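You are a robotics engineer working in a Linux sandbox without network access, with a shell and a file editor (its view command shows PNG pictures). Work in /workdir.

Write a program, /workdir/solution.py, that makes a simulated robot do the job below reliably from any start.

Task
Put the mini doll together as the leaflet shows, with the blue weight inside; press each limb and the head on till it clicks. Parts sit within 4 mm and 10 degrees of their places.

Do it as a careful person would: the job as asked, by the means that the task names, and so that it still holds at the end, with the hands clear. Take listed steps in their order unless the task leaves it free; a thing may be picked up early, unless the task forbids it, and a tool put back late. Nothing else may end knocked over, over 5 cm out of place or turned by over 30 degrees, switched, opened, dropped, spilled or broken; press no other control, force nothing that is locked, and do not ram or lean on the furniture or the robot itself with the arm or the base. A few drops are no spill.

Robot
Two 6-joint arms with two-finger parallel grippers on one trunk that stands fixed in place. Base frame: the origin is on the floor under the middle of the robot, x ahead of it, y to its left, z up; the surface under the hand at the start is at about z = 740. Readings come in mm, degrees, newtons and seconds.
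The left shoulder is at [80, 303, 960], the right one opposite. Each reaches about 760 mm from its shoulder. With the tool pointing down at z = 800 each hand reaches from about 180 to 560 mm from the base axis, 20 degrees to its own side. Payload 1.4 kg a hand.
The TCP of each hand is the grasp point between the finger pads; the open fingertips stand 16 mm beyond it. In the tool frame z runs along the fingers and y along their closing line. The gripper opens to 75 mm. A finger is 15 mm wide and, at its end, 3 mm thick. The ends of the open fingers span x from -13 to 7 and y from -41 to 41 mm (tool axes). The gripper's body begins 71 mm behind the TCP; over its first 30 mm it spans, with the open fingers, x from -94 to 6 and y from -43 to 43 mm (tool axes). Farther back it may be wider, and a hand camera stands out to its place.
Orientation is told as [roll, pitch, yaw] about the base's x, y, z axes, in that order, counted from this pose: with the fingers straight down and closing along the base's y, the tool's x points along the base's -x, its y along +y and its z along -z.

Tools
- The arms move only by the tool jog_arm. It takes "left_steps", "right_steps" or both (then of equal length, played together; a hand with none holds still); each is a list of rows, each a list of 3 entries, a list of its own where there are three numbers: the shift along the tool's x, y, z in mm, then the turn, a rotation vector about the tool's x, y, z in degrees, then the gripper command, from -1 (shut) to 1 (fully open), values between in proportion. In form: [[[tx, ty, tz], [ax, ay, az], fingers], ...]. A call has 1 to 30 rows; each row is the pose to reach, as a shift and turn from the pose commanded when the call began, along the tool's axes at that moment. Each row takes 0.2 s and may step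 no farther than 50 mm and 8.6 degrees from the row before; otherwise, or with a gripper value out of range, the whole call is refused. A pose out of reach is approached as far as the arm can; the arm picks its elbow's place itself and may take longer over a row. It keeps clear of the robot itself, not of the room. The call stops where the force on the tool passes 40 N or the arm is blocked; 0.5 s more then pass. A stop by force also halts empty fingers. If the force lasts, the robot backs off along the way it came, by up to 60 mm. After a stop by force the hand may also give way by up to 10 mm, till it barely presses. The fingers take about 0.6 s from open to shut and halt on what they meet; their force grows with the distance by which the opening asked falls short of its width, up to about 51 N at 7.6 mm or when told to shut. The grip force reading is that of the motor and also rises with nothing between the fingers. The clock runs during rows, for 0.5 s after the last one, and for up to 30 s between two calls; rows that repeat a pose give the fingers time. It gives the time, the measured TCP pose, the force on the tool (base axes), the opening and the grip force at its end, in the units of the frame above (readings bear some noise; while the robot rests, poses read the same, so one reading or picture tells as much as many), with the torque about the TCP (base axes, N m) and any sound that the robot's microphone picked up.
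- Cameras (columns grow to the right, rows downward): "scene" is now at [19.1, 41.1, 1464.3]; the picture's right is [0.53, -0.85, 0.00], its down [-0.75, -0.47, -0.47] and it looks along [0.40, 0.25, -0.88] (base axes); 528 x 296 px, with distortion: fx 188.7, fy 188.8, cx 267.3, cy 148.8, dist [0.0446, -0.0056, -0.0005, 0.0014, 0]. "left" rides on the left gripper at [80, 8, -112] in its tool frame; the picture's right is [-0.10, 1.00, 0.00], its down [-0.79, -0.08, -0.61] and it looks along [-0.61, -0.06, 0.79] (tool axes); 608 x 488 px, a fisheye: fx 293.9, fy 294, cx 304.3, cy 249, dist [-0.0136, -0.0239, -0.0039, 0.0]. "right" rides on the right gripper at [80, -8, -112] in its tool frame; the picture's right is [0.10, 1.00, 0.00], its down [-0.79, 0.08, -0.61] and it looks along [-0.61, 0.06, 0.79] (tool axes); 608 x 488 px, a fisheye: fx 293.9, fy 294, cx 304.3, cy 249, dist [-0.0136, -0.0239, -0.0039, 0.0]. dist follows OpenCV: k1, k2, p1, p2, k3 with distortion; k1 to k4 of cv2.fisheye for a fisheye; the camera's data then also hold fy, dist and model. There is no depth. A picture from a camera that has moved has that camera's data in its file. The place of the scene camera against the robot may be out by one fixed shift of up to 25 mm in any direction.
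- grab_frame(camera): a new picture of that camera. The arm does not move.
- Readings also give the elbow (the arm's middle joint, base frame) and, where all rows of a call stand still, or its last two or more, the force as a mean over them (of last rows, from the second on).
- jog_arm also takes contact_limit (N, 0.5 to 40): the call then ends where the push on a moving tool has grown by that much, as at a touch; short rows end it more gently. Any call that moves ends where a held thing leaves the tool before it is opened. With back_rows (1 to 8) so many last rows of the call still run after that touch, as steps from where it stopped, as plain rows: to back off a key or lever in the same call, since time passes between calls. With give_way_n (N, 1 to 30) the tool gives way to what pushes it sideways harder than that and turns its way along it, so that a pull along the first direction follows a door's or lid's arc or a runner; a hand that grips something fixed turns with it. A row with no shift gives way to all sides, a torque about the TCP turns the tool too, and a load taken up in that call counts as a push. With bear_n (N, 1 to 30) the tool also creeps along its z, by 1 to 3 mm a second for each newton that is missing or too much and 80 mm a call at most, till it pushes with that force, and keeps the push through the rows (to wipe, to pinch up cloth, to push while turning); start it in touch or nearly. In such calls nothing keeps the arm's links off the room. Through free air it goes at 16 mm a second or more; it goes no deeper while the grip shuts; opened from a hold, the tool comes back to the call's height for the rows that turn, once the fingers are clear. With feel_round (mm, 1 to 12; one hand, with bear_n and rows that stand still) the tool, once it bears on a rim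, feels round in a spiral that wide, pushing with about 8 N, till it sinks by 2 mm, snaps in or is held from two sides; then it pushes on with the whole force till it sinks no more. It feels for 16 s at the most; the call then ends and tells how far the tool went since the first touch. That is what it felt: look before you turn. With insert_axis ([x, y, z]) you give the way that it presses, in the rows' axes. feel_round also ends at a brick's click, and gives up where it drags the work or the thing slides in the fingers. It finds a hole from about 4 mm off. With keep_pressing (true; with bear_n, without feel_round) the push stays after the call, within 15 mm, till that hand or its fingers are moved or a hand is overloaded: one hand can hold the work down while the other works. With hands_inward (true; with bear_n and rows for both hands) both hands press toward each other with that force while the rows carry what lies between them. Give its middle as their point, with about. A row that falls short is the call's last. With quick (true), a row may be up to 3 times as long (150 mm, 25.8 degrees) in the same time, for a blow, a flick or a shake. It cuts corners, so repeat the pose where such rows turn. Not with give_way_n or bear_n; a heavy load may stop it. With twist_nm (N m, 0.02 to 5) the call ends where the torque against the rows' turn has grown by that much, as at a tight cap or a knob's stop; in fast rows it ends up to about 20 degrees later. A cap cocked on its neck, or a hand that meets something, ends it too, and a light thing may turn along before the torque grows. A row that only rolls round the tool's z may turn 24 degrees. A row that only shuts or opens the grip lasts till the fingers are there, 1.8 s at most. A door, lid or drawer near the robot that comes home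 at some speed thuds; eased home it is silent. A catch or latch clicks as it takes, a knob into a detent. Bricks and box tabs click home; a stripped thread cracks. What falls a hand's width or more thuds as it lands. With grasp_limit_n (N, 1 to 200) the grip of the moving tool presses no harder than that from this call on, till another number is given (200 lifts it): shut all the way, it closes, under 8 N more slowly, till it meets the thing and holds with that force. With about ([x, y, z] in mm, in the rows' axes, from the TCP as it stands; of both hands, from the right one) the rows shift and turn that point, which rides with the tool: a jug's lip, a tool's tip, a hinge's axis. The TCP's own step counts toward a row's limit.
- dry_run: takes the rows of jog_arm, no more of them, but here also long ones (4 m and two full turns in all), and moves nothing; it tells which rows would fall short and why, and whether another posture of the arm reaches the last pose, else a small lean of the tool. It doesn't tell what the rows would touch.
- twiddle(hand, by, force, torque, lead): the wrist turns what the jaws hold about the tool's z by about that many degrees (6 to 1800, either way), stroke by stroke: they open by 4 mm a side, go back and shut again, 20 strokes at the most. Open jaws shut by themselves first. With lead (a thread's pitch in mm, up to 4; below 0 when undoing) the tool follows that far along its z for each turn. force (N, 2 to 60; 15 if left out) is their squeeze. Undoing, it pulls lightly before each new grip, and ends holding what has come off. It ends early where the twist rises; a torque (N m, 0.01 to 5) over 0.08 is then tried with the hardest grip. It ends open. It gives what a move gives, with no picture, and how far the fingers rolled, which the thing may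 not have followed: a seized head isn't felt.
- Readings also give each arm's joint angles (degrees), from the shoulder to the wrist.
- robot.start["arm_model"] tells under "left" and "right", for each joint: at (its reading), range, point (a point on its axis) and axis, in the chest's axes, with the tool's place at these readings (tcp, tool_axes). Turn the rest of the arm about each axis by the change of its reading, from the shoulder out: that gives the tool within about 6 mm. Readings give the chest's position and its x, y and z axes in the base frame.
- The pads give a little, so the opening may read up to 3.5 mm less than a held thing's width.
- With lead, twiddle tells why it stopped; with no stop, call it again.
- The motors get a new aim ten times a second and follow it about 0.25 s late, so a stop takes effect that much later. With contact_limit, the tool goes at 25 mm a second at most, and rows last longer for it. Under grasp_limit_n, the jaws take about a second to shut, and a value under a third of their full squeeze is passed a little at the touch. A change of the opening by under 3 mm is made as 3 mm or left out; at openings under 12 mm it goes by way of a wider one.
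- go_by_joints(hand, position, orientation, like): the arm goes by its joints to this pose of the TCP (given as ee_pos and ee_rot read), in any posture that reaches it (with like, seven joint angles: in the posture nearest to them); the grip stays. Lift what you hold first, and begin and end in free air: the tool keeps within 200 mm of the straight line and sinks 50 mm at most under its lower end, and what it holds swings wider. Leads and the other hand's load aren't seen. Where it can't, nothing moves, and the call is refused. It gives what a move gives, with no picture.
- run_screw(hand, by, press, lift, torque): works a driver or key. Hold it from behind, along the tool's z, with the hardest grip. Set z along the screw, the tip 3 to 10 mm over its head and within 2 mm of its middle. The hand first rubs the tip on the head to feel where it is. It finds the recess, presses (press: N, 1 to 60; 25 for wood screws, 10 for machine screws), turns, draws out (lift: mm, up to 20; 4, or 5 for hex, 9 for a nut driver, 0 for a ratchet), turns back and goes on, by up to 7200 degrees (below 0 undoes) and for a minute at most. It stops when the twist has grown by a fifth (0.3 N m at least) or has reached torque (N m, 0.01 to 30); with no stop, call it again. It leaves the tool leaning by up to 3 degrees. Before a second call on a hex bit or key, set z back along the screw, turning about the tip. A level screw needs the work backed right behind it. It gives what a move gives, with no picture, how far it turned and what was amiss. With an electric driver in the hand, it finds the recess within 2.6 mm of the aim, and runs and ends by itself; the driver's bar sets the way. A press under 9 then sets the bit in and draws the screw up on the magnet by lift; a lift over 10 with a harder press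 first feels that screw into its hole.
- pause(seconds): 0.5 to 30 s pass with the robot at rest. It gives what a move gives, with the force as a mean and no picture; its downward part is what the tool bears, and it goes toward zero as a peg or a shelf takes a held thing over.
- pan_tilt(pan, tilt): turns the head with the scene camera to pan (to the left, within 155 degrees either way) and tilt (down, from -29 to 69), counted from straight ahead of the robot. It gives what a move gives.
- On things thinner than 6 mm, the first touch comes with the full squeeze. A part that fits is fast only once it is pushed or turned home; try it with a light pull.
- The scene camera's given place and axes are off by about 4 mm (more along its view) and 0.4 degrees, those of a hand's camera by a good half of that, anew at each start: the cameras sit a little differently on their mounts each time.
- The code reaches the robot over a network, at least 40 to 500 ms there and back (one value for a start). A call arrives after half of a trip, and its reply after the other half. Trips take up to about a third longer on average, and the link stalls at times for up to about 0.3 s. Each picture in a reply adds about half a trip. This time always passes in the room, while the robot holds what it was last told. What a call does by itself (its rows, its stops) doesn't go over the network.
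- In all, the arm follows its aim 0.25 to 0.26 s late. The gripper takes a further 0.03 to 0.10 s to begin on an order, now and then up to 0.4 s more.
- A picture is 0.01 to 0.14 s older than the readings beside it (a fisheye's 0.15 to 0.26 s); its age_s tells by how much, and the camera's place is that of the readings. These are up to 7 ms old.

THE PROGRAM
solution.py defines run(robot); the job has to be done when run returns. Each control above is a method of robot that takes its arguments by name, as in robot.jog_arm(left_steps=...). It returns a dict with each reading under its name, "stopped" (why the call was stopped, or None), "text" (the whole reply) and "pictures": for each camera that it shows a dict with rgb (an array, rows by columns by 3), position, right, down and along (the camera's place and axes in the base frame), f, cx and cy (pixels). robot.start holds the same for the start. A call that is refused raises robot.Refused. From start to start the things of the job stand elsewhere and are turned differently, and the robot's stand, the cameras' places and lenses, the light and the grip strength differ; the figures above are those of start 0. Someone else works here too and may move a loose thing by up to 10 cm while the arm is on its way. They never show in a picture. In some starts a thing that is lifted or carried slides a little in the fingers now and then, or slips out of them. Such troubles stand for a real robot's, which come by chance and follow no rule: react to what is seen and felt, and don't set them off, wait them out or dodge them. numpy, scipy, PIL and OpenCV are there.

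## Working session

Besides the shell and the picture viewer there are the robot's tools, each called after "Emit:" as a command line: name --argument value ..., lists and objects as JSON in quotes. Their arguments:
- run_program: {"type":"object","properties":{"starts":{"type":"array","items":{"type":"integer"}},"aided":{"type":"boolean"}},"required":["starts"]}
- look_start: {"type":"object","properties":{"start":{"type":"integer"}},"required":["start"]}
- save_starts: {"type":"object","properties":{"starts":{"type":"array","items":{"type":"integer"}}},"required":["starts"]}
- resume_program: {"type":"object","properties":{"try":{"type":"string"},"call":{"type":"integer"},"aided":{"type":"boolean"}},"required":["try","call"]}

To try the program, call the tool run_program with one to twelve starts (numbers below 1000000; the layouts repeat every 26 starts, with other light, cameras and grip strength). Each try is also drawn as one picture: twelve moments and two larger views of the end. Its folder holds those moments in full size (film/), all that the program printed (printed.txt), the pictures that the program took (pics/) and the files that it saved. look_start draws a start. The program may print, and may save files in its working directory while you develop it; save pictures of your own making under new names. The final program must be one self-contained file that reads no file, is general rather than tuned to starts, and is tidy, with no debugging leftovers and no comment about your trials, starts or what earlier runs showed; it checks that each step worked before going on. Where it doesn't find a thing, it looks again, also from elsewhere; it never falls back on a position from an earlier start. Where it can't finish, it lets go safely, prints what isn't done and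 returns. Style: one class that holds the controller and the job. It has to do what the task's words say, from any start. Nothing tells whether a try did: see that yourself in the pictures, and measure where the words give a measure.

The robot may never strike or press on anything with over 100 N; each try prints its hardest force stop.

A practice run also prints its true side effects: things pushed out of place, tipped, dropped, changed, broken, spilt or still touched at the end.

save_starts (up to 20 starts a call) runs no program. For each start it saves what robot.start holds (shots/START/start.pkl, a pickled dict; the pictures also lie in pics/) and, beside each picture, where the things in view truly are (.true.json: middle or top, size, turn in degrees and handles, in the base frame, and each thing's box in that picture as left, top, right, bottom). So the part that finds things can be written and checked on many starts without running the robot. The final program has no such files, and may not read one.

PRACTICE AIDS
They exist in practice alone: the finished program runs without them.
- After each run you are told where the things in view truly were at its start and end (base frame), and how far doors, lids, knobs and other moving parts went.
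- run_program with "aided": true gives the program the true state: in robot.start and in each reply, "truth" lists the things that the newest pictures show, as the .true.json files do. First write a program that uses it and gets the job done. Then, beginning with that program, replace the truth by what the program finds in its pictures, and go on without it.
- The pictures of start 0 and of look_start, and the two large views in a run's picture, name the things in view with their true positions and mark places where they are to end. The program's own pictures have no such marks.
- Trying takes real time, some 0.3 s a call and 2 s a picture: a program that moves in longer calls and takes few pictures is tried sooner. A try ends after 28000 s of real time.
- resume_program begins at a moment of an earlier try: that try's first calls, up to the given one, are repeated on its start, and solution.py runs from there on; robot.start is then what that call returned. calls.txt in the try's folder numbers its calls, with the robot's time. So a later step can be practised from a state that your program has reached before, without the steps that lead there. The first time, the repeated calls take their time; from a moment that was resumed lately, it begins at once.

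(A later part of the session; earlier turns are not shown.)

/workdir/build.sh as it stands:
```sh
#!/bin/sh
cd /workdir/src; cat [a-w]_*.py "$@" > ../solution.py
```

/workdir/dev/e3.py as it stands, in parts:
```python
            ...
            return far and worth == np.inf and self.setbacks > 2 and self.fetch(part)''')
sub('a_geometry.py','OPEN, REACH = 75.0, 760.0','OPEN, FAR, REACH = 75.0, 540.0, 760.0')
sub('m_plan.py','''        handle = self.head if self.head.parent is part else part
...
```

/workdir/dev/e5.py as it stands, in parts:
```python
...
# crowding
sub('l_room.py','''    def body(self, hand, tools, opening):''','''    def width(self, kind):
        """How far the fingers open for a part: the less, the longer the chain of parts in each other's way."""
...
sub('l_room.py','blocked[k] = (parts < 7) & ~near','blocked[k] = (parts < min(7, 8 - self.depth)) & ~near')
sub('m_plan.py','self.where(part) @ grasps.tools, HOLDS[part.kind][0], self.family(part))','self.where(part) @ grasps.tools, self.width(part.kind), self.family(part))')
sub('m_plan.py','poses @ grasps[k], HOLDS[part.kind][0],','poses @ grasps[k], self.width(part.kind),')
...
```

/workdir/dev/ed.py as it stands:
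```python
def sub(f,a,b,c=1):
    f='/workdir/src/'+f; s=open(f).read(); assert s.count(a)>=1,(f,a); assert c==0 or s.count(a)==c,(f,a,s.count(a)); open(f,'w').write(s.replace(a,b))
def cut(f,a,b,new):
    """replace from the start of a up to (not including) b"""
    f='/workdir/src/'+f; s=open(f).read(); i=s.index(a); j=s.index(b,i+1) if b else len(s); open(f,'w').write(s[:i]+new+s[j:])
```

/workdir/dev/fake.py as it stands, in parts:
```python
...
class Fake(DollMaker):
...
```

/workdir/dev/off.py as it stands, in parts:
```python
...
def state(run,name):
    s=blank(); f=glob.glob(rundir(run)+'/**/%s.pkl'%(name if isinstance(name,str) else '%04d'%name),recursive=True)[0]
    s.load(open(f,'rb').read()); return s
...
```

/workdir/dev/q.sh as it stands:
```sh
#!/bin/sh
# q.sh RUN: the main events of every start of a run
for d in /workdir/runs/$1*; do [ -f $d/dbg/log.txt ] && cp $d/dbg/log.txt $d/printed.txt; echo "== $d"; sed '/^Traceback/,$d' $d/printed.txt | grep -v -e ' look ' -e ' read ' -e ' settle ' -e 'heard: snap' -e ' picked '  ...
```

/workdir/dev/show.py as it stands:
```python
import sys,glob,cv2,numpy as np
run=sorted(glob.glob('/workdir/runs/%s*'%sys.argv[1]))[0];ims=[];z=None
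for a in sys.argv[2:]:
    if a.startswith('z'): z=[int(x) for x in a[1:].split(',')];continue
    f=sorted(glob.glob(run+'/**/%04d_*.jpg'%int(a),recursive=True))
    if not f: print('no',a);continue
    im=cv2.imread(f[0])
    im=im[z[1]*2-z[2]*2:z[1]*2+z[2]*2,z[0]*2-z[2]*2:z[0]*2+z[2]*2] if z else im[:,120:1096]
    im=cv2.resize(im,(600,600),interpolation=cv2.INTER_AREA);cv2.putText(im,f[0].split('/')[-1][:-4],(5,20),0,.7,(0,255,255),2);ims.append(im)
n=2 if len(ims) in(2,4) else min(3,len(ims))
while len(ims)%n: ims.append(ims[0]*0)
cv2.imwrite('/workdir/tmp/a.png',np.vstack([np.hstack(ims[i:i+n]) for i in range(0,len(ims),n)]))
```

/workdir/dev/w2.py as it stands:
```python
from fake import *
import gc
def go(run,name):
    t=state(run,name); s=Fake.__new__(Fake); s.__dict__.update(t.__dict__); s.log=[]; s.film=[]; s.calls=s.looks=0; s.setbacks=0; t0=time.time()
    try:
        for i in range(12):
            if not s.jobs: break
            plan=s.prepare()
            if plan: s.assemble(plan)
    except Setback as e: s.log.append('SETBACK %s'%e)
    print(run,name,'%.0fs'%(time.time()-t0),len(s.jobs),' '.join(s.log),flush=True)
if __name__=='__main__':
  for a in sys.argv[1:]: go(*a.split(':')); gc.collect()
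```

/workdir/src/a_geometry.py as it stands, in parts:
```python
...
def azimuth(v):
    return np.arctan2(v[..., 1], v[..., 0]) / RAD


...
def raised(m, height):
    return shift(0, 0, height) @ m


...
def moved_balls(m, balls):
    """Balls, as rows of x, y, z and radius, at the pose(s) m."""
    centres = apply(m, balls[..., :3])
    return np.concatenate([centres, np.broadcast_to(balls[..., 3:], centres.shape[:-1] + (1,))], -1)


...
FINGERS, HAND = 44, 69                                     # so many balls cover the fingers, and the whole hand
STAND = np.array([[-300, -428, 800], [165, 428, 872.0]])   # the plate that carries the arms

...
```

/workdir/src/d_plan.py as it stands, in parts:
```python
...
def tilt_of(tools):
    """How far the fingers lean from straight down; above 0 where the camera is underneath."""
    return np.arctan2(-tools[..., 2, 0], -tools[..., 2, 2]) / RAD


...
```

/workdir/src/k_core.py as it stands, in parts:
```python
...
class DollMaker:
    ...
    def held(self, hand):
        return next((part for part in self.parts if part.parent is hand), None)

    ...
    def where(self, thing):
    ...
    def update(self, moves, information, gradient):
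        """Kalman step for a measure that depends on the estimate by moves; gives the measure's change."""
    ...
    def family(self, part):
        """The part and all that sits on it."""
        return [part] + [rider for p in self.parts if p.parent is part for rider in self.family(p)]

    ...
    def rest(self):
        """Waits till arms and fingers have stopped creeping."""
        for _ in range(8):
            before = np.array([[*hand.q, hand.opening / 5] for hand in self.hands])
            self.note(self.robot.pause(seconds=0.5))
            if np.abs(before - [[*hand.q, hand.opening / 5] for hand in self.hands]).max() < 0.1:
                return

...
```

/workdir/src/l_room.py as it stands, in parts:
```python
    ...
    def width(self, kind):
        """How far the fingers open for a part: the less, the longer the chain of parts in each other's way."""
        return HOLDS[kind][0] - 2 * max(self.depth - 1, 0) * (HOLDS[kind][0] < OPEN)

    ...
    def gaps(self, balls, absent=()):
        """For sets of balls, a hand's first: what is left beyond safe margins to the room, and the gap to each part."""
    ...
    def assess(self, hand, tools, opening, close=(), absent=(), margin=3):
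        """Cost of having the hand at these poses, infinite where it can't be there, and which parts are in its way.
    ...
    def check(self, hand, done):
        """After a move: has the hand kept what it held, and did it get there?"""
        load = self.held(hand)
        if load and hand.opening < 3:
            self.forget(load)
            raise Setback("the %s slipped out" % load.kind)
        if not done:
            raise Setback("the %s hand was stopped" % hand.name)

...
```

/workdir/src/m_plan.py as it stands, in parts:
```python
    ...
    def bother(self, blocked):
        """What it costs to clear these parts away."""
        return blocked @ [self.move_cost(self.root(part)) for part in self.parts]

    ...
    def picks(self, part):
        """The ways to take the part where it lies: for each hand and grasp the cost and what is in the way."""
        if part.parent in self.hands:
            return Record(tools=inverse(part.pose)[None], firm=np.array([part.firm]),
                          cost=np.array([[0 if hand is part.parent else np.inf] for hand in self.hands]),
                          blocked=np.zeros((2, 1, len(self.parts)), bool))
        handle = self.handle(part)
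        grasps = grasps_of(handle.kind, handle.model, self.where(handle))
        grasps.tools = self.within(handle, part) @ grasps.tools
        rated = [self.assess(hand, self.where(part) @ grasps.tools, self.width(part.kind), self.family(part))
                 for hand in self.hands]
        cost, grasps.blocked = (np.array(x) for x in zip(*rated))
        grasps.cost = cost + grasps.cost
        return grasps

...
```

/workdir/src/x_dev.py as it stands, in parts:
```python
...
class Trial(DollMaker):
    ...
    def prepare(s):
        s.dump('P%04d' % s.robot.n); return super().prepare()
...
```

Emit:
run_program --starts '[255,256,262,263]'

```text
start 255: the program ran to its end; ended at 1311 s after 787 calls; force stops 0; side effects: none; picture: runs/074_start255/film.png
truly, at the start (base frame, mm): mini doll torso middle [506.0, 93.0, 788.0], turned -83.0 degrees; body weight middle [469.0, -15.0, 781.0], turned 50.0 degrees; mini doll leg middle [543.0, 250.0, 758.0], turned 23.0 degrees; mini doll leg middle [621.0, -152.0, 758.0], turned 6.0 degrees; mini doll arm middle [697.0, 153.0, 750.0], turned 170.0 degrees; mini doll arm middle [666.0, -6.0, 750.0], turned 172.0 degrees; mini doll head middle [548.0, -301.0, 774.0], turned -120.0 degrees; magnetic soother middle [590.0, 63.0, 748.0], turned -84.0 degrees; pink baby t-shirt middle [633.0, -550.0, 742.0], its own corners (two of the hem, then the upper outer ends) [[466.0, -703.0, 742.0], [438.0, -435.0, 745.0], [699.0, -333.0, 743.0], [743.0, -749.0, 743.0]], the middle of its top edge [793.0, -533.0, 742.0], 100% lying open
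truly, at the end (base frame, mm): mini doll torso middle [524.0, 138.0, 788.0], turned -92.0 degrees; mini doll leg middle [462.0, 172.0, 760.0], turned -118.0 degrees; mini doll leg middle [460.0, 109.0, 760.0], turned -77.0 degrees; mini doll arm middle [497.0, 185.0, 810.0], turned -168.0 degrees; mini doll arm middle [494.0, 94.0, 810.0], turned 164.0 degrees; mini doll head middle [521.0, 139.0, 862.0], turned -92.0 degrees; magnetic soother middle [481.0, 140.0, 846.0], turned -92.0 degrees
the right arm slipped out | The doll is put together.

start 256: the program ran to its end; ended at 1993 s after 995 calls; force stops 0; side effects: none; picture: runs/074_start256/film.png
truly, at the start (base frame, mm): mini doll torso middle [519.0, -201.0, 788.0], turned -172.0 degrees; body weight middle [686.0, 263.0, 781.0], turned -9.0 degrees; mini doll leg middle [464.0, 210.0, 758.0], turned 37.0 degrees; mini doll leg middle [586.0, -11.0, 758.0], turned 12.0 degrees; mini doll arm middle [562.0, 233.0, 750.0], turned -149.0 degrees; mini doll arm middle [626.0, -76.0, 750.0], turned -172.0 degrees; mini doll head middle [564.0, 75.0, 774.0], turned 115.0 degrees; magnetic soother middle [633.0, 66.0, 748.0], turned -174.0 degrees
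truly, at the end (base frame, mm): mini doll torso middle [491.0, 169.0, 788.0], turned -103.0 degrees; mini doll leg middle [422.0, 153.0, 760.0], turned 106.0 degrees; mini doll leg middle [436.0, 214.0, 760.0], turned -146.0 degrees; mini doll arm middle [474.0, 220.0, 810.0], turned -179.0 degrees; mini doll arm middle [453.0, 131.0, 810.0], turned 153.0 degrees; mini doll head middle [488.0, 169.0, 862.0], turned -102.0 degrees; magnetic soother middle [448.0, 178.0, 846.0], turned 78.0 degrees; pink baby t-shirt middle [583.0, -550.0, 742.0], its own corners (two of the hem, then the upper outer ends) [[416.0, -703.0, 742.0], [388.0, -435.0, 745.0], [649.0, -333.0, 743.0], [693.0, -749.0, 743.0]], the middle of its top edge [743.0, -533.0, 742.0], 100% lying open
the right hand was stopped; the leg slipped out; the left arm has slid in the fingers; the soother is not where it was; the soother is not where it was | The doll is put together.

start 262: the program ran to its end; ended at 1281 s after 741 calls; force stops 0; side effects: none; picture: runs/074_start262/film.png
truly, at the start (base frame, mm): mini doll torso middle [526.0, 49.0, 788.0], turned 124.0 degrees; body weight middle [664.0, 341.0, 781.0], turned -163.0 degrees; mini doll leg middle [545.0, 288.0, 758.0], turned 10.0 degrees; mini doll leg middle [515.0, -74.0, 758.0], turned 2.0 degrees; mini doll arm middle [631.0, 152.0, 750.0], turned -179.0 degrees; mini doll arm middle [620.0, -112.0, 750.0], turned -172.0 degrees; mini doll head middle [510.0, -201.0, 774.0], turned 9.0 degrees; magnetic soother middle [411.0, 131.0, 748.0], turned 29.0 degrees; pink baby t-shirt middle [583.0, -550.0, 742.0], its own corners (two of the hem, then the upper outer ends) [[416.0, -703.0, 742.0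], [388.0, -435.0, 745.0], [649.0, -333.0, 743.0], [693.0, -749.0, 743.0]], the middle of its top edge [743.0, -533.0, 742.0], 100% lying open
truly, at the end (base frame, mm): mini doll torso middle [545.0, 103.0, 788.0], turned -92.0 degrees; mini doll leg middle [483.0, 137.0, 760.0], turned 71.0 degrees; mini doll leg middle [480.0, 74.0, 760.0], turned -95.0 degrees; mini doll arm middle [518.0, 150.0, 810.0], turned -169.0 degrees; mini doll arm middle [514.0, 58.0, 810.0], turned 164.0 degrees; mini doll head middle [542.0, 103.0, 862.0], turned -93.0 degrees; magnetic soother middle [501.0, 105.0, 846.0], turned -93.0 degrees; pink baby t-shirt middle [583.0, -550.0, 742.0], its own corners (two of the hem, then the upper outer ends) [[416.0, -703.0, 742.0], [388.0, -435.0, 745.0], [649.0, -333.0, 743.0], [693.0, -749.0, 743.0]], the middle of its top edge [743.0, -533.0, 742.0], 100% lying open
the left hand was stopped; the weight slipped out | The doll is put together.

start 263: the program ran to its end; ended at 1740 s after 924 calls; force stops 0; side effects: none; picture: runs/074_start263/film.png
truly, at the start (base frame, mm): mini doll torso middle [467.0, 197.0, 788.0], turned -101.0 degrees; body weight middle [239.0, 188.0, 781.0], turned -147.0 degrees; mini doll leg middle [301.0, 143.0, 758.0], turned 9.0 degrees; mini doll leg middle [267.0, -153.0, 758.0], turned 36.0 degrees; mini doll arm middle [372.0, 1.0, 750.0], turned -176.0 degrees; mini doll arm middle [441.0, -109.0, 750.0], turned 179.0 degrees; mini doll head middle [383.0, -374.0, 774.0], turned -130.0 degrees; magnetic soother middle [274.0, -285.0, 748.0], turned 61.0 degrees; pink baby t-shirt middle [433.0, -650.0, 742.0], its own corners (two of the hem, then the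 upper outer ends) [[266.0, -803.0, 742.0], [238.0, -535.0, 745.0], [499.0, -433.0, 743.0], [542.0, -849.0, 743.0]], the middle of its top edge [593.0, -633.0, 742.0], 100% lying open; leaflet middle [652.0, 34.0, 873.0], turned -100.0 degrees
truly, at the end (base frame, mm): mini doll torso middle [455.0, 145.0, 788.0], turned -87.0 degrees; mini doll leg middle [394.0, 110.0, 760.0], turned -66.0 degrees; mini doll leg middle [391.0, 173.0, 760.0], turned -110.0 degrees; mini doll arm middle [424.0, 189.0, 810.0], turned -163.0 degrees; mini doll arm middle [430.0, 98.0, 810.0], turned 169.0 degrees; mini doll head middle [452.0, 145.0, 862.0], turned -86.0 degrees; magnetic soother middle [412.0, 142.0, 846.0], turned 94.0 degrees; pink baby t-shirt middle [433.0, -650.0, 742.0], its own corners (two of the hem, then the upper outer ends) [[266.0, -803.0, 742.0], [238.0, -535.0, 745.0], [499.0, -433.0, 743.0], [542.0, -849.0, 743.0]], the middle of its top edge [593.0, -633.0, 742.0], 100% lying open
the leg slipped out; the right arm slipped out; the right hand was stopped | The doll is put together.
```

```bash
cd /workdir; cp old/solution_run073.py solution.py; dev/q.sh 074; for s in 256 262 263; do echo == $s; grep -B7 -A1 "was stopped" runs/074_start$s/dbg/log.txt | cut -c1-220; done
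```

```text
== /workdir/runs/074_start255
#36 PICK left torso tilt 24;#51 PUT [ 528 144 740 -0 0 -175];#82 PUT [530 165 740 -0 0 173];#94 PICK left weight tilt 24;#140 PICK right leg tilt 48;#213 PICK left torso tilt 40;#231 PUT [ 534 -46 740 -0 -0 -166];#260 PICK left leg tilt 48;#340 PICK left right arm tilt 44;#360 PUT [649 155 752 -5 -2 140];#401 STOPPED stopped in row 6 (left hand): the held thing left the tool; the commanded pose is now the measured one;#401 FORGET right arm;Setback: the right arm slipped out;#401 RECOVER [assemble, assemble, pick, pick, check];#411 FOUND right arm [649 133 752 -5 -2 123] merit 0.92;#417 PICK left right arm tilt 48;#485 PICK left torso tilt 40;#505 PUT [ 519 134 740 -0 0 -178];#525 PICK right left arm tilt 44;#553 PUT [ 636 -5 752 5 -1 -118];#572 PICK right left arm tilt 48;#640 PICK right soother tilt 40;#657 PUT [567 -97 740 0 -0 -29];#674 PICK right head tilt 48;#721 PICK right soother tilt -24;
== /workdir/runs/074_start256
#42 PICK right torso tilt 24;#56 PUT [ 482 -100 740 0 -0 177];#57 STOPPED stopped in row 18 (right hand): the held thing left the tool; the commanded pose is now the measured one;Setback: the right hand was stopped;#57 RECOVER [prepare, prepare, place_doll, move, put_down, put_down, travel, check];#59 FORGET torso;#94 FOUND torso [ 419 -248 768 14 -96 41] merit 0.83;#100 PICK right torso tilt 52;#119 PUT [ 473 23 740 -0 0 -179 ];#136 FORGET torso;#139 FOUND torso [ 476 24 740 -0 -0 -179] merit 0.84;#145 PICK left weight tilt 40;#211 PICK right leg tilt 48;#291 PICK left torso tilt 24;#310 PUT [481 167 740 -0 0 168];#333 PICK left leg tilt 48;#352 STOPPED stopped in row 7 (left hand): the held thing left the tool; the commanded pose is now the measured one;#352 jog_arm ['heard: thud'];#352 FORGET leg;Setback: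 the leg slipped out;#352 RECOVER [assemble, assemble, travel, check];#361 FOUND leg [ 585 -17 754 -8 60 -152] merit 0.93;#370 PICK right leg tilt 48;#388 PUT [474 -22 740 45 -81 45];#406 FORGET leg;#410 FOUND leg [480 -21 740 46 -82 45] merit 0.91;#416 PICK right leg tilt 56;#434 PUT [476 -70 753 0 0 128];#452 FORGET leg;#456 FOUND leg [480 -70 754 1 0 128] merit 0.96;#462 PICK left leg tilt 48;#525 pulse leg (8, 0) True ;#539 PICK left right arm tilt 48;#611 pulse right arm (8, 0) True ;#623 PICK right left arm tilt 32;#641 PUT [ 625 -95 752 5 -1 -119];#656 PICK right left arm tilt 44;Setback: the left arm has slid in the fingers;#680 RECOVER [assemble, assemble, check_grasp];#684 PICK right left arm tilt 33;#684 PUT [ 473 34 753 8 2 -132];#699 PICK right left arm tilt 48;#776 PICK left soother tilt 32;#781 FORGET soother;Setback: the soother is not where it was;#781 RECOVER [prepare, prepare, restage, move, pick, pick, grip, find_in_place];#790 FOUND soother [631 65 740 0 0 1] merit 0.93;#795 PICK left soother tilt 32;#803 FORGET soother;Setback: the soother is not where it was;#803 RECOVER [prepare, prepare, restage, move, pick, pick, grip, find_in_place];#810 FOUND soother [631 65 740 0 0 1] merit 0.94;#818 PICK left head tilt 32;#866 pulse head (8, 0) True ;#874 PICK left soother tilt 40;#893 PUT [536 -45 740 -0 -0 21];#906 PICK right soother tilt -24;
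== /workdir/runs/074_start262
#38 PICK left torso tilt 24;#53 PUT [490 89 740 0 -0 166];#55 STOPPED stopped in row 13 (left hand): the held thing left the tool; the commanded pose is now the measured one;Setback: the left hand was stopped;#55 RECOVER [prepare, prepare, place_doll, move, put_down, put_down, travel, check];#61 PICK left torso tilt 8;#61 PUT [512 132 740 -0 -0 179];#95 PICK left torso tilt 40;#119 PUT [544 101 740 -0 0 178];#135 PICK left weight tilt 40;#151 STOPPED stopped in row 6 (left hand): the held thing left the tool; the commanded pose is now the measured one;#151 FORGET weight;Setback: the weight slipped out;#151 RECOVER [assemble, assemble, pick, pick, check];#161 FOUND weight [654 339 740 0 -0 4] merit 0.91;#166 PICK left weight tilt 48;#224 PICK right leg tilt 48;#304 PICK left leg tilt 48;#391 PICK right left arm tilt 24;#411 PUT [ 565 -56 752 5 -3 -150];#434 PICK right left arm tilt 48;#509 PICK left right arm tilt 32;#525 PUT [607 195 752 -5 -1 114];#541 PICK left right arm tilt 48;#620 PICK right head tilt 56;#683 PICK right soother tilt -24;
== /workdir/runs/074_start263
#38 PICK left torso tilt 24;#57 PUT [ 446 144 740 0 -0 -178];#85 PUT [ 459 153 740 0 -0 -165];#99 PICK left weight tilt 16;#135 PICK left torso tilt 24;#152 PUT [ 458 158 740 -0 -0 -165];#170 PICK left leg tilt 0;#184 PUT [ 326 140 753 -0 0 -120];#199 PICK right leg tilt 48;#260 pulse leg (8, 0) True ;#276 PICK left leg tilt 24;#296 PUT [279 -97 753 -0 -0 40];#297 STOPPED stopped in row 6 (left hand): the held thing left the tool; the commanded pose is now the measured one;#297 FORGET leg;Setback: the leg slipped out;#297 RECOVER [prepare, prepare, restage, move, put_down, put_down, travel, check];#307 FOUND leg [ 296 -139 754 -1 -1 -149] merit 0.93;#313 PICK left torso tilt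 24;#328 PUT [ 451 140 740 0 0 -173];#345 PICK right leg tilt 0;#366 PUT [ 336 -107 753 -0 -0 125];#380 PICK left leg tilt 48;#450 PICK right left arm tilt 48;#538 PICK right right arm tilt 24;#555 PUT [427 -52 752 -4 1 59 ];#572 PICK left right arm tilt 44;#593 STOPPED stopped in row 13 (left hand): the held thing left the tool; the commanded pose is now the measured one;#593 FORGET right arm;Setback: the right arm slipped out;#593 RECOVER [assemble, assemble, travel, check];#602 FOUND right arm [468 9 752 -1 6 -90] merit 0.93;#608 PICK right right arm tilt 24;#628 PUT [ 451 -17 752 4 5 -169];#642 PICK left right arm tilt 48;#724 PICK right head tilt 40;#742 STOPPED stopped in row 6 (right hand): the held thing left the tool; the commanded pose is now the measured one;Setback: the right hand was stopped;#742 RECOVER [assemble, assemble, pick, pick, check];#746 FORGET head;#758 FOUND head [ 529 -235 771 58 115 -117] merit 0.96;#764 PICK right head tilt 52;#779 PUT [ 365 -115 740 0 0 -101];#796 FORGET head;#799 FOUND head [ 369 -115 740 -0 -0 -101] merit 0.94;#804 PICK left head tilt 16;#844 pulse head (8, 0) True ;#851 PICK right soother tilt -24;
== 256
#47 look right True torso:0.88/748/0 head:0.99/175/1 leg:0.98/179/0 lefta:0.96/155/0 sooth:0.92/33/0
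#49 look right True torso:0.89/798/0 head:0.98/183/0 leg:0.98/183/0 lefta:0.95/128/0 sooth:0.96/32/0
#51 look right True torso:0.90/822/1 head:0.98/177/1 leg:0.96/190/0 lefta:0.97/99/0 sooth:0.95/32/0
#54 look right True torso:0.88/600/1 head:0.98/173/5 leg:0.98/190/0 lefta:0.96/159/0 sooth:0.95/31/0
#56 picked 47.0 [-1.2  -1.3   2.76 -0.15 -0.21  0.65]
#56 PUT [ 482.29 -100.41  740.      0.     -0.    177.33]
#57 STOPPED stopped in row 18 (right hand): the held thing left the tool; the commanded pose is now the measured one
Setback: the right hand was stopped
#57 RECOVER [('prepare', 2549), ('prepare', 2043), ('place_doll', 2002), ('move', 1898), ('put_down', 2544), ('put_down', 2133), ('travel', 1602), ('check', 1613)]
== 262
#43 look left True torso:0.85/773/6 head:0.98/80/0 leg:0.76/59/0 lefta:0.89/142/0 right:0.83/257/0
#45 look left True torso:0.79/692/1 head:0.99/52/0 !leg:0.71/34/0 lefta:0.80/75/0 right:0.81/188/0
#47 look left True torso:0.82/587/2 head:0.80/34/0 !leg:0.82/25/0 lefta:0.92/75/0 right:0.86/183/0
#50 look left True torso:0.82/439/1 right:0.86/187/0
#53 picked 48.6 [-0.66  0.12  3.72 -0.5  -0.24 -0.09]
#53 PUT [490.68  89.16 740.     0.    -0.   166.97]
#55 STOPPED stopped in row 13 (left hand): the held thing left the tool; the commanded pose is now the measured one
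Setback: the left hand was stopped
#55 RECOVER [('prepare', 2549), ('prepare', 2043), ('place_doll', 2002), ('move', 1898), ('put_down', 2544), ('put_down', 2133), ('travel', 1602), ('check', 1613)]
== 263
#724 PICK right head at [ 381.4  -374.05  739.12    0.01   -0.    140.25] tilt 40
#728 look right True head:0.97/314/3
#731 look right True head:0.97/379/2 sooth:0.89/62/0
#734 look right True head:0.96/393/0 sooth:0.92/61/0
#736 look right True head:0.96/395/3 sooth:0.89/74/0
#741 look right True head:0.96/329/0 sooth:0.92/60/0
#742 STOPPED stopped in row 6 (right hand): the held thing left the tool; the commanded pose is now the measured one
Setback: the right hand was stopped
#742 RECOVER [('assemble', 2557), ('assemble', 2305), ('pick', 2541), ('pick', 2114), ('check', 1613)]
```

```bash
cd /workdir/runs; for r in $(ls | cut -c1-3 | sort -u | tail -42); do n=$(ls -d $r* | wc -l); d=$(ls -d $r* | head -1); e=0; p=0; for x in $r*; do f=$x/printed.txt; [ -f $x/dbg/log.txt ] && f=$x/dbg/log.txt; [ -f $f ] || continue; e=$((e+$(grep -c 'left the tool' $f))); p=$((p+$(grep -c ' picked ' $f))); done; echo "$r n=$n picks=$p slips=$e $(grep -h -A2 'def gentle' $d/solution.py 2>/dev/null | grep return | cut -c9-110) $(grep -h '^GENTLE\|^FIRM' $d/solution.py 2>/dev/null| cut -c1-40 | tr '\n' ' ')"; done
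```

```text
029 n=1 picks=0 slips=0  
030 n=1 picks=2 slips=0  
031 n=1 picks=3 slips=0  
032 n=1 picks=0 slips=0  
033 n=1 picks=2 slips=0  
034 n=1 picks=4 slips=0  
035 n=1 picks=4 slips=0  
036 n=6 picks=79 slips=2  
037 n=1 picks=0 slips=0  
038 n=1 picks=0 slips=0  
039 n=1 picks=0 slips=0  
040 n=6 picks=55 slips=2  
041 n=1 picks=0 slips=2  
042 n=1 picks=0 slips=0  
043 n=1 picks=1 slips=0  
044 n=1 picks=1 slips=0  
045 n=6 picks=54 slips=8 return 3 if part is self.soother else min(5 + 2 * len(self.family(part)), 16) FIRM = 200                  # no limit t 
046 n=3 picks=37 slips=0 return 3 if part is self.soother else min(5 + 2 * len(self.family(part)), 16) FIRM = 200                  # no limit t 
047 n=4 picks=62 slips=0 return 3 if part is self.soother else min(5 + 2 * len(self.family(part)), 16) * (1 + part.awry) FIRM = 200                  # no limit t 
048 n=1 picks=4 slips=0 return 3 if part is self.soother else min(5 + 2 * len(self.family(part)), 16) * (1 + part.awry) FIRM = 200                  # no limit t 
049 n=6 picks=65 slips=2 return 3 if part is self.soother else min(5 + 2 * len(self.family(part)), 16) * (1 + part.awry) FIRM = 200                  # no limit t 
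050 n=1 picks=0 slips=0 return 3 if part is self.soother else min(5 + 2 * len(self.family(part)), 16) * (1 + part.awry) FIRM = 200                  # no limit t 
051 n=1 picks=0 slips=0 return 3 if part is self.soother else min(5 + 2 * len(self.family(part)), 16) * (1 + part.awry) FIRM = 200                  # no limit t 
052 n=1 picks=0 slips=0 return 3 if part is self.soother else min(5 + 2 * len(self.family(part)), 16) * (1 + part.awry) FIRM = 200                  # no limit t 
053 n=1 picks=0 slips=0 return 3 if part is self.soother else min(5 + 2 * len(self.family(part)), 16) * (1 + part.awry) FIRM = 200                  # no limit t 
054 n=1 picks=0 slips=0 return 3 if part is self.soother else min(5 + 2 * len(self.family(part)), 16) * (1 + part.awry) FIRM = 200                  # no limit t 
055 n=1 picks=0 slips=0 return 3 if part is self.soother else min(5 + 2 * len(self.family(part)), 16) * (1 + part.awry) FIRM = 200                  # no limit t 
056 n=6 picks=57 slips=1 return 3 if part is self.soother else min(5 + 2 * len(self.family(part)), 16) * (1 + part.awry) FIRM = 200                  # no limit t 
057 n=12 picks=141 slips=3 return 3 if part is self.soother else min(5 + 2 * len(self.family(part)), 16) * (1 + part.awry) FIRM = 200                  # no limit t 
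058 n=1 picks=0 slips=0 return 3 if part is self.soother else min(5 + 2 * len(self.family(part)), 16) * (1 + part.awry) FIRM = 200                  # no limit t 
059 n=1 picks=0 slips=0 return 3 if part is self.soother else min(5 + 2 * len(self.family(part)), 16) * (1 + part.awry) FIRM = 200                  # no limit t 
060 n=3 picks=0 slips=0 return 3 if part is self.soother else min(5 + 2 * len(self.family(part)), 16) * (1 + part.awry) FIRM = 200                  # no limit t 
061 n=2 picks=0 slips=0 return 3 if part is self.soother else min(5 + 2 * len(self.family(part)), 16) * (1 + part.awry) FIRM = 200                  # no limit t 
062 n=2 picks=0 slips=0 return 3 if part is self.soother else min(5 + 2 * len(self.family(part)), 16) * (1 + part.awry) FIRM = 200                  # no limit t 
063 n=12 picks=235 slips=2 return 3 if part is self.soother else min(5 + 2 * len(self.family(part)), 16) * (1 + part.awry) FIRM = 200                  # no limit t 
068 n=12 picks=137 slips=4 return 3 if part is self.soother else min(5 + 2 * len(self.family(part)), 16) * (1 + part.awry) FIRM = 200                  # no limit t 
069 n=12 picks=138 slips=3 return 3 if part is self.soother else min(5 + 2 * len(self.family(part)), 16) * (1 + part.awry) FIRM = 200                  # no limit t 
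070 n=8 picks=107 slips=5 return 3 if part is self.soother else min(5 + 2 * len(self.family(part)), 16) * (1 + part.awry) FIRM = 200                  # no limit t 
071 n=4 picks=4 slips=3 return 3 if part is self.soother else min(5 + 2 * len(self.family(part)), 16) * (1 + part.awry) FIRM = 200                  # no limit t 
072 n=12 picks=141 slips=5 return 3 if part is self.soother else min(5 + 2 * len(self.family(part)), 16) * (1 + part.awry) FIRM = 200                  # no limit t 
073 n=12 picks=0 slips=0 return 3 if part is self.soother else min(5 + 2 * len(self.family(part)), 16) * (1 + part.awry) FIRM = 200                  # no limit t 
074 n=4 picks=61 slips=8 return 3 if part is self.soother else min(5 + 2 * len(self.family(part)), 16) * (1 + part.awry) FIRM = 200                  # no limit t 
```

```bash
cd /workdir/dev; sed -n '/#776 PICK/,/#818 PICK/p' ../runs/074_start256/dbg/log.txt | cut -c1-170; sed -n '/#656 PICK/,/#684 PUT/p' ../runs/074_start256/dbg/log.txt | cut -c1-170; python3 show.py 074_start256 $(sed -n '/#776 PICK/,/#803 FORGET/p' ../runs/074_start256/dbg/log.txt | grep 'look left' | grep -o '^#[0-9]*' | tr -d '#' | sed -n '1,3p;$p' ) 803 680
```

```text
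#776 PICK left soother at [630.42  65.85 739.61   0.19   0.13   0.76] tilt 32
#780 look left False head:0.93/466/3
#781 look left False head:0.92/467/2
#781 FORGET soother
Setback: the soother is not where it was
#781 RECOVER [('prepare', 2549), ('prepare', 2050), ('restage', 1959), ('move', 1897), ('pick', 2541), ('pick', 2111), ('grip', 2083), ('find_in_place', 2068)]
#790 FOUND soother [631.  65. 740.   0.   0.   1.] merit 0.93
#790 look left True torso:0.62/239/0 head:0.95/224/1 !weigh:0.29/62/0 leg:1.03/130/0 leg:0.94/140/0 lefta:0.94/94/1 right:0.88/204/2 sooth:0.97/65/0
#792 look left True sooth:0.95/91/0
#795 look left True head:0.54/393/2
#795 PICK left soother at [630.96  64.77 739.91   0.01  -0.01   0.82] tilt 32
#799 look left True head:0.98/293/3 sooth:0.79/53/0
#802 look left False head:0.94/473/7
#803 look left False head:0.95/473/0
#803 FORGET soother
Setback: the soother is not where it was
#803 RECOVER [('prepare', 2549), ('prepare', 2050), ('restage', 1959), ('move', 1897), ('pick', 2541), ('pick', 2111), ('grip', 2083), ('find_in_place', 2068)]
#810 FOUND soother [631.  65. 740.   0.   0.   1.] merit 0.94
#810 look left True torso:0.63/210/0 head:0.96/239/0 !weigh:0.29/60/0 leg:0.99/124/0 leg:0.95/143/0 lefta:0.93/106/0 right:0.89/198/0 sooth:0.97/67/0
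#813 look left True sooth:0.82/49/0
#818 look left True head:0.88/201/1 sooth:0.94/77/0
#818 JOB head
#818 PICK left head at [559.13  73.78 739.79   0.01   0.27  24.72] tilt 32
#656 PICK right left arm at [ 628.3   -95.27  752.03    3.76   -2.61 -118.78] tilt 44
#659 look right True torso:0.86/209/0 head:0.98/193/0 !weigh:0.89/26/0 leg:0.89/119/0 leg:0.92/53/0 lefta:0.90/290/2 !right:0.79/26/0 sooth:0.93/37/0
#661 look right True torso:0.88/222/0 head:0.98/198/0 !weigh:0.88/26/0 leg:0.75/115/0 leg:0.94/48/0 lefta:0.91/322/1 !right:0.86/20/0 sooth:0.91/18/0
#665 look right True torso:0.83/224/0 head:0.94/158/0 !weigh:0.86/25/0 leg:0.74/127/0 leg:0.95/35/0 lefta:0.93/321/0 !right:0.87/20/0
#668 look right True torso:0.81/222/0 head:0.95/128/0 !weigh:0.82/21/0 leg:0.89/131/0 leg:0.96/30/0 lefta:0.88/310/1 !right:0.86/20/0
#675 look right True torso:0.77/216/2 head:0.95/187/1 !weigh:0.76/21/0 leg:0.88/130/0 leg:0.95/30/0 lefta:0.90/273/4 !right:0.80/19/0
#676 picked 22.7 [-0.02  0.58  3.99 -2.32  9.16 -0.05]
#679 look right True torso:0.92/232/7 head:0.98/263/1 !weigh:0.79/27/0 leg:0.97/223/2 leg:0.93/170/0 lefta:0.92/203/0 !right:0.66/34/0 sooth:0.92/48/0
#680 look right True torso:0.92/229/0 head:0.97/265/0 !weigh:0.77/27/0 leg:0.97/224/0 leg:0.94/169/0 lefta:0.93/198/0 !right:0.61/34/0 sooth:0.94/48/0
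Setback: the left arm has slid in the fingers
#680 RECOVER [('assemble', 2557), ('assemble', 2309), ('check_grasp', 2184)]
#684 PICK right left arm at [ 463.65  103.78  939.11    0.06   -0.23 -116.  ] tilt 33
#684 picked 22.7 [ 0.  0. -0.  0.  0.  0.]
#684 PUT [ 473.71   34.99  753.39    8.73    2.18 -132.18]
```

View /workdir/tmp/a.png

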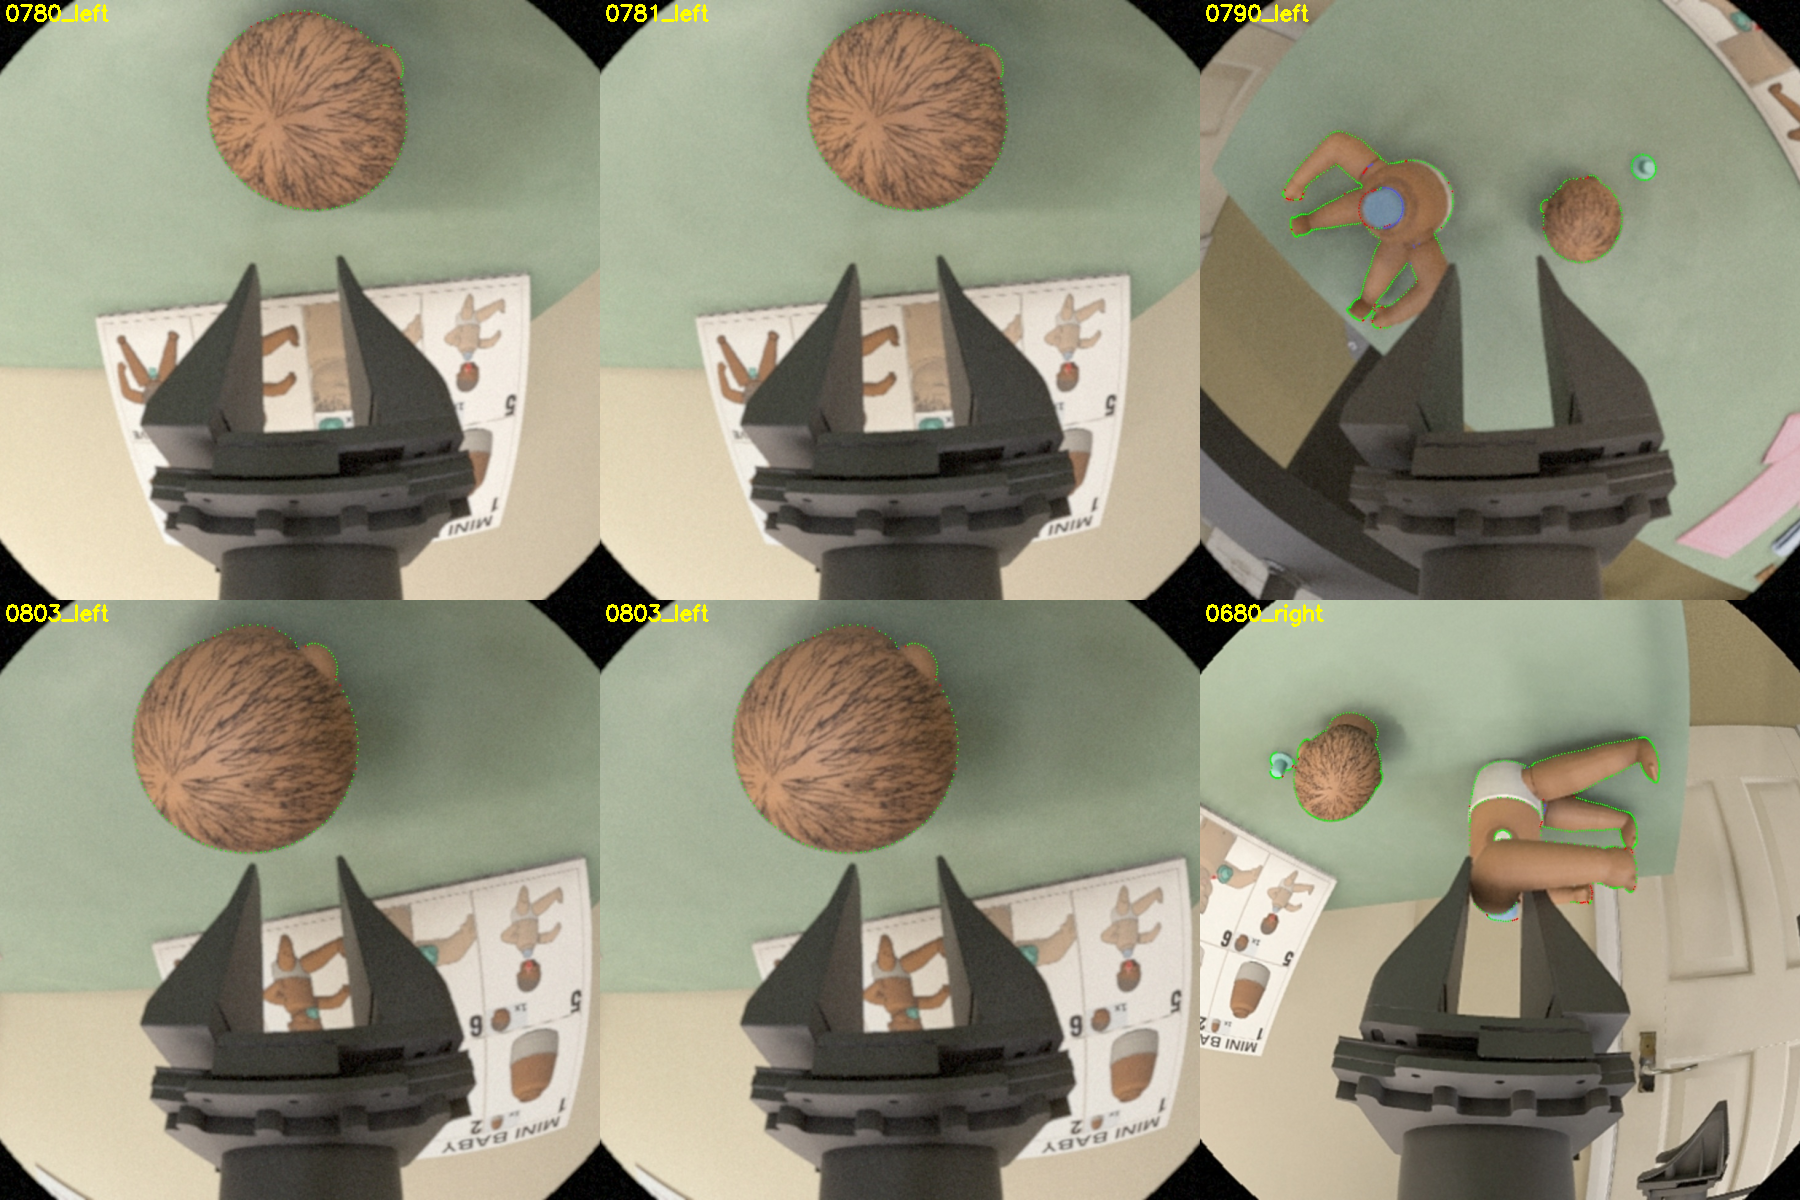

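```bash
cd /workdir/dev; export OMP_NUM_THREADS=1 OPENBLAS_NUM_THREADS=1
python3 w2.py 074_start256:P0776 2>&1 | tail -1
python3 - <<'E'
from ed import *
f='m_plan.py'
sub(f,'''        rated = [self.assess(hand, self.where(part) @ grasps.tools, self.width(part.kind), self.family(part))
                 for hand in self.hands]
        cost, grasps.blocked = (np.array(x) for x in zip(*rated))
        grasps.cost = cost + grasps.cost
''','''        tools = self.where(part) @ grasps.tools
        rated = [self.assess(hand, tools, self.width(part.kind), self.family(part)) for hand in self.hands]
        cost, grasps.blocked = (np.array(x) for x in zip(*rated))
        hidden = self.gaps(moved_balls(raised(tools, 14), SIGHT), self.family(part))[1].min(1) < -8
        grasps.cost = cost + grasps.cost + 1.5 * hidden
''')
sub('a_geometry.py','''STAND = np.array(''','''SIGHT = np.linspace((80, 0, -112, 0), 0, 14)               # balls along the camera's line of sight to the fingers
STAND = np.array(''')
sub('l_room.py','''        load = self.held(hand)
        if load and hand.opening < 3:
''','''        load = self.held(hand)
        if load and not done:
            self.rest()
        if load and hand.opening < 3:
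''')
E
python3 w2.py 074_start256:P0776 2>&1 | tail -1; timeout 500 python3 fake.py $(seq 78 103) 2>&1 | cut -c1-22 | sort | tr '\n' ' '
```

```text
074_start256 P0776 4s 0 L:soother(32)>527,-58,1 L:head(32)*31 R:soother(-24) HOLD(tilt56 head-255 apart84)*65
074_start256 P0776 4s 0 L:soother(32)>527,-58,1 L:head(32)*31 R:soother(-24) HOLD(tilt56 head-255 apart84)*65
 0  23s moves 2 left 0  1  32s moves 4 left 0  2  27s moves 5 left 0  3  50s moves 5 left 0  4  31s moves 3 left 0  5  33s moves 4 left 0  6  39s moves 3 left 0  7  36s moves 5 left 0  8  32s moves 4 left 0  9  30s moves 4 left 0 10  32s moves 4 left 0 11  21s moves 2 left 0 12  32s moves 3 left 0 13  26s moves 5 left 0 14  28s moves 5 left 0 15  25s moves 3 left 4 16  26s moves 2 left 0 17  17s moves 3 left 0 18  32s moves 4 left 0 19  37s moves 5 left 0 20  35s moves 3 left 0 21  30s moves 4 left 0 22  37s moves 4 left 0 23  60s moves 5 left 0 24  28s moves 2 left 0 25  25s moves 2 left 0 
```

```bash
cd /workdir/dev; export OMP_NUM_THREADS=1 OPENBLAS_NUM_THREADS=1
cat > h9.py <<'E'
from fake import *
t=state('074_start256','P0776'); s=Fake.__new__(Fake); s.__dict__.update(t.__dict__); s.log=[]; s.film=[]; s.calls=s.looks=0
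g=s.picks(s.soother); T=s.where(s.soother)@g.tools; hid=s.gaps(moved_balls(raised(T,14),SIGHT),[s.soother])[1].min(1)
c=g.cost+2*s.bother(g.blocked)
for i in np.argsort(c,None)[:14]:
    h,k=np.unravel_index(i,c.shape); print(h,'tilt %.0f head %.0f cost %.2f hid %.0f'%(tilt_of(T[k]),azimuth(T[k,:3,1])-90,c[h,k],hid[k]))
o=s.pick
def pk(hand,part,grasp): X=s.where(part)@grasp; print(part.kind,tilt_of(X),azimuth(X[:3,1])-90,s.gaps(moved_balls(raised(X,14),SIGHT),[part])[1].min()); o(hand,part,grasp)
s.pick=pk; s.prepare()
E
python3 h9.py
```

```text
0 tilt 32 head 1 cost 2.05 hid -2
0 tilt 32 head 1 cost 2.37 hid -2
0 tilt 40 head -59 cost 4.05 hid 26
0 tilt 40 head 16 cost 4.06 hid 1
0 tilt 44 head 16 cost 4.08 hid -1
0 tilt 44 head -59 cost 4.08 hid 26
0 tilt 48 head -59 cost 4.11 hid 25
0 tilt 48 head 16 cost 4.11 hid -2
0 tilt 52 head -59 cost 4.15 hid 25
0 tilt 52 head 16 cost 4.15 hid -3
0 tilt 52 head -74 cost 4.15 hid 34
0 tilt 48 head -74 cost 4.17 hid 35
0 tilt 52 head 31 cost 4.18 hid 13
1 tilt 52 head 31 cost 4.23 hid 13
soother 32.00000000000001 0.7611321702122495 -2.134113311767578
```

```bash
cd /workdir/dev; export OMP_NUM_THREADS=1 OPENBLAS_NUM_THREADS=1
python3 - <<'E'
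from ed import *
sub('m_plan.py','moved_balls(raised(tools, 14), SIGHT), self.family(part))[1].min(1) < -8','moved_balls(tools, SIGHT), self.family(part))[1].min(1) < -3')
sub('a_geometry.py','SIGHT = np.linspace((80, 0, -112, 0), 0, 14)               #','SIGHT = np.linspace((80, 0, -112, 0), (0, 0, 9, 0), 14)    #')
E
sed -i 's/raised(T,14)/T/; s/raised(X,14)/X/' h9.py; python3 h9.py | sed -n '1,3p;$p';  python3 w2.py 074_start256:P0776 2>&1 | tail -1; timeout 500 python3 fake.py $(seq 78 103) 2>&1 | cut -c1-22 | sort | tr '\n' ' '; cd ..; ./build.sh x_dev.py
```

```text
0 tilt 32 head 1 cost 3.55 hid -15
0 tilt 32 head 1 cost 3.87 hid -16
0 tilt 40 head -59 cost 4.05 hid 23
soother 32.00000000000001 0.7611321702122495 -15.230378150939941
074_start256 P0776 6s 0 L:soother(32)>527,-58,1 L:head(32)*31 R:soother(-24) HOLD(tilt56 head-255 apart84)*65
 0  29s moves 2 left 0  1  39s moves 4 left 0  2  30s moves 5 left 0  3  46s moves 5 left 0  4  27s moves 3 left 0  5  32s moves 4 left 0  6  41s moves 3 left 0  7  35s moves 5 left 0  8  29s moves 4 left 0  9  27s moves 4 left 0 10  29s moves 4 left 0 11  27s moves 2 left 0 12  40s moves 3 left 0 13  31s moves 5 left 0 14  31s moves 5 left 0 15  26s moves 3 left 4 16  26s moves 2 left 0 17  16s moves 3 left 0 18  30s moves 4 left 0 19  36s moves 5 left 0 20  32s moves 3 left 0 21  28s moves 4 left 0 22  34s moves 4 left 0 23  59s moves 5 left 0 24  27s moves 2 left 0 25  24s moves 2 left 0 
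```

```bash
cd /workdir/dev; export OMP_NUM_THREADS=1 OPENBLAS_NUM_THREADS=1
python3 - <<'E'
from ed import *
sub('m_plan.py','grasps.cost + 1.5 * hidden','grasps.cost + 3 * hidden')
E
python3 w2.py 074_start256:P0776 2>&1 | tail -1; timeout 500 python3 fake.py $(seq 78 103) 2>&1 | cut -c1-22 | sort | tr '\n' ' '; cd ..; ./build.sh x_dev.py
```

```text
074_start256 P0776 10s 0 L:head(24)>570,256,-16 L:soother(40)>513,-15,25 L:head(16)*16 R:soother(-24) HOLD(tilt56 head-255 apart84)*65
 0  29s moves 2 left 0  1  38s moves 4 left 0  2  31s moves 5 left 0  3  52s moves 5 left 0  4  34s moves 3 left 0  5  27s moves 4 left 0  6  33s moves 3 left 0  7  32s moves 5 left 0  8  31s moves 4 left 0  9  30s moves 4 left 0 10  34s moves 4 left 0 11  27s moves 2 left 0 12  41s moves 3 left 0 13  30s moves 5 left 0 14  33s moves 5 left 0 15  30s moves 3 left 4 16  30s moves 2 left 0 17  19s moves 3 left 0 18  31s moves 4 left 0 19  36s moves 5 left 0 20  32s moves 3 left 0 21  27s moves 4 left 0 22  30s moves 4 left 0 23  54s moves 5 left 0 24  25s moves 2 left 0 25  23s moves 2 left 0 
```

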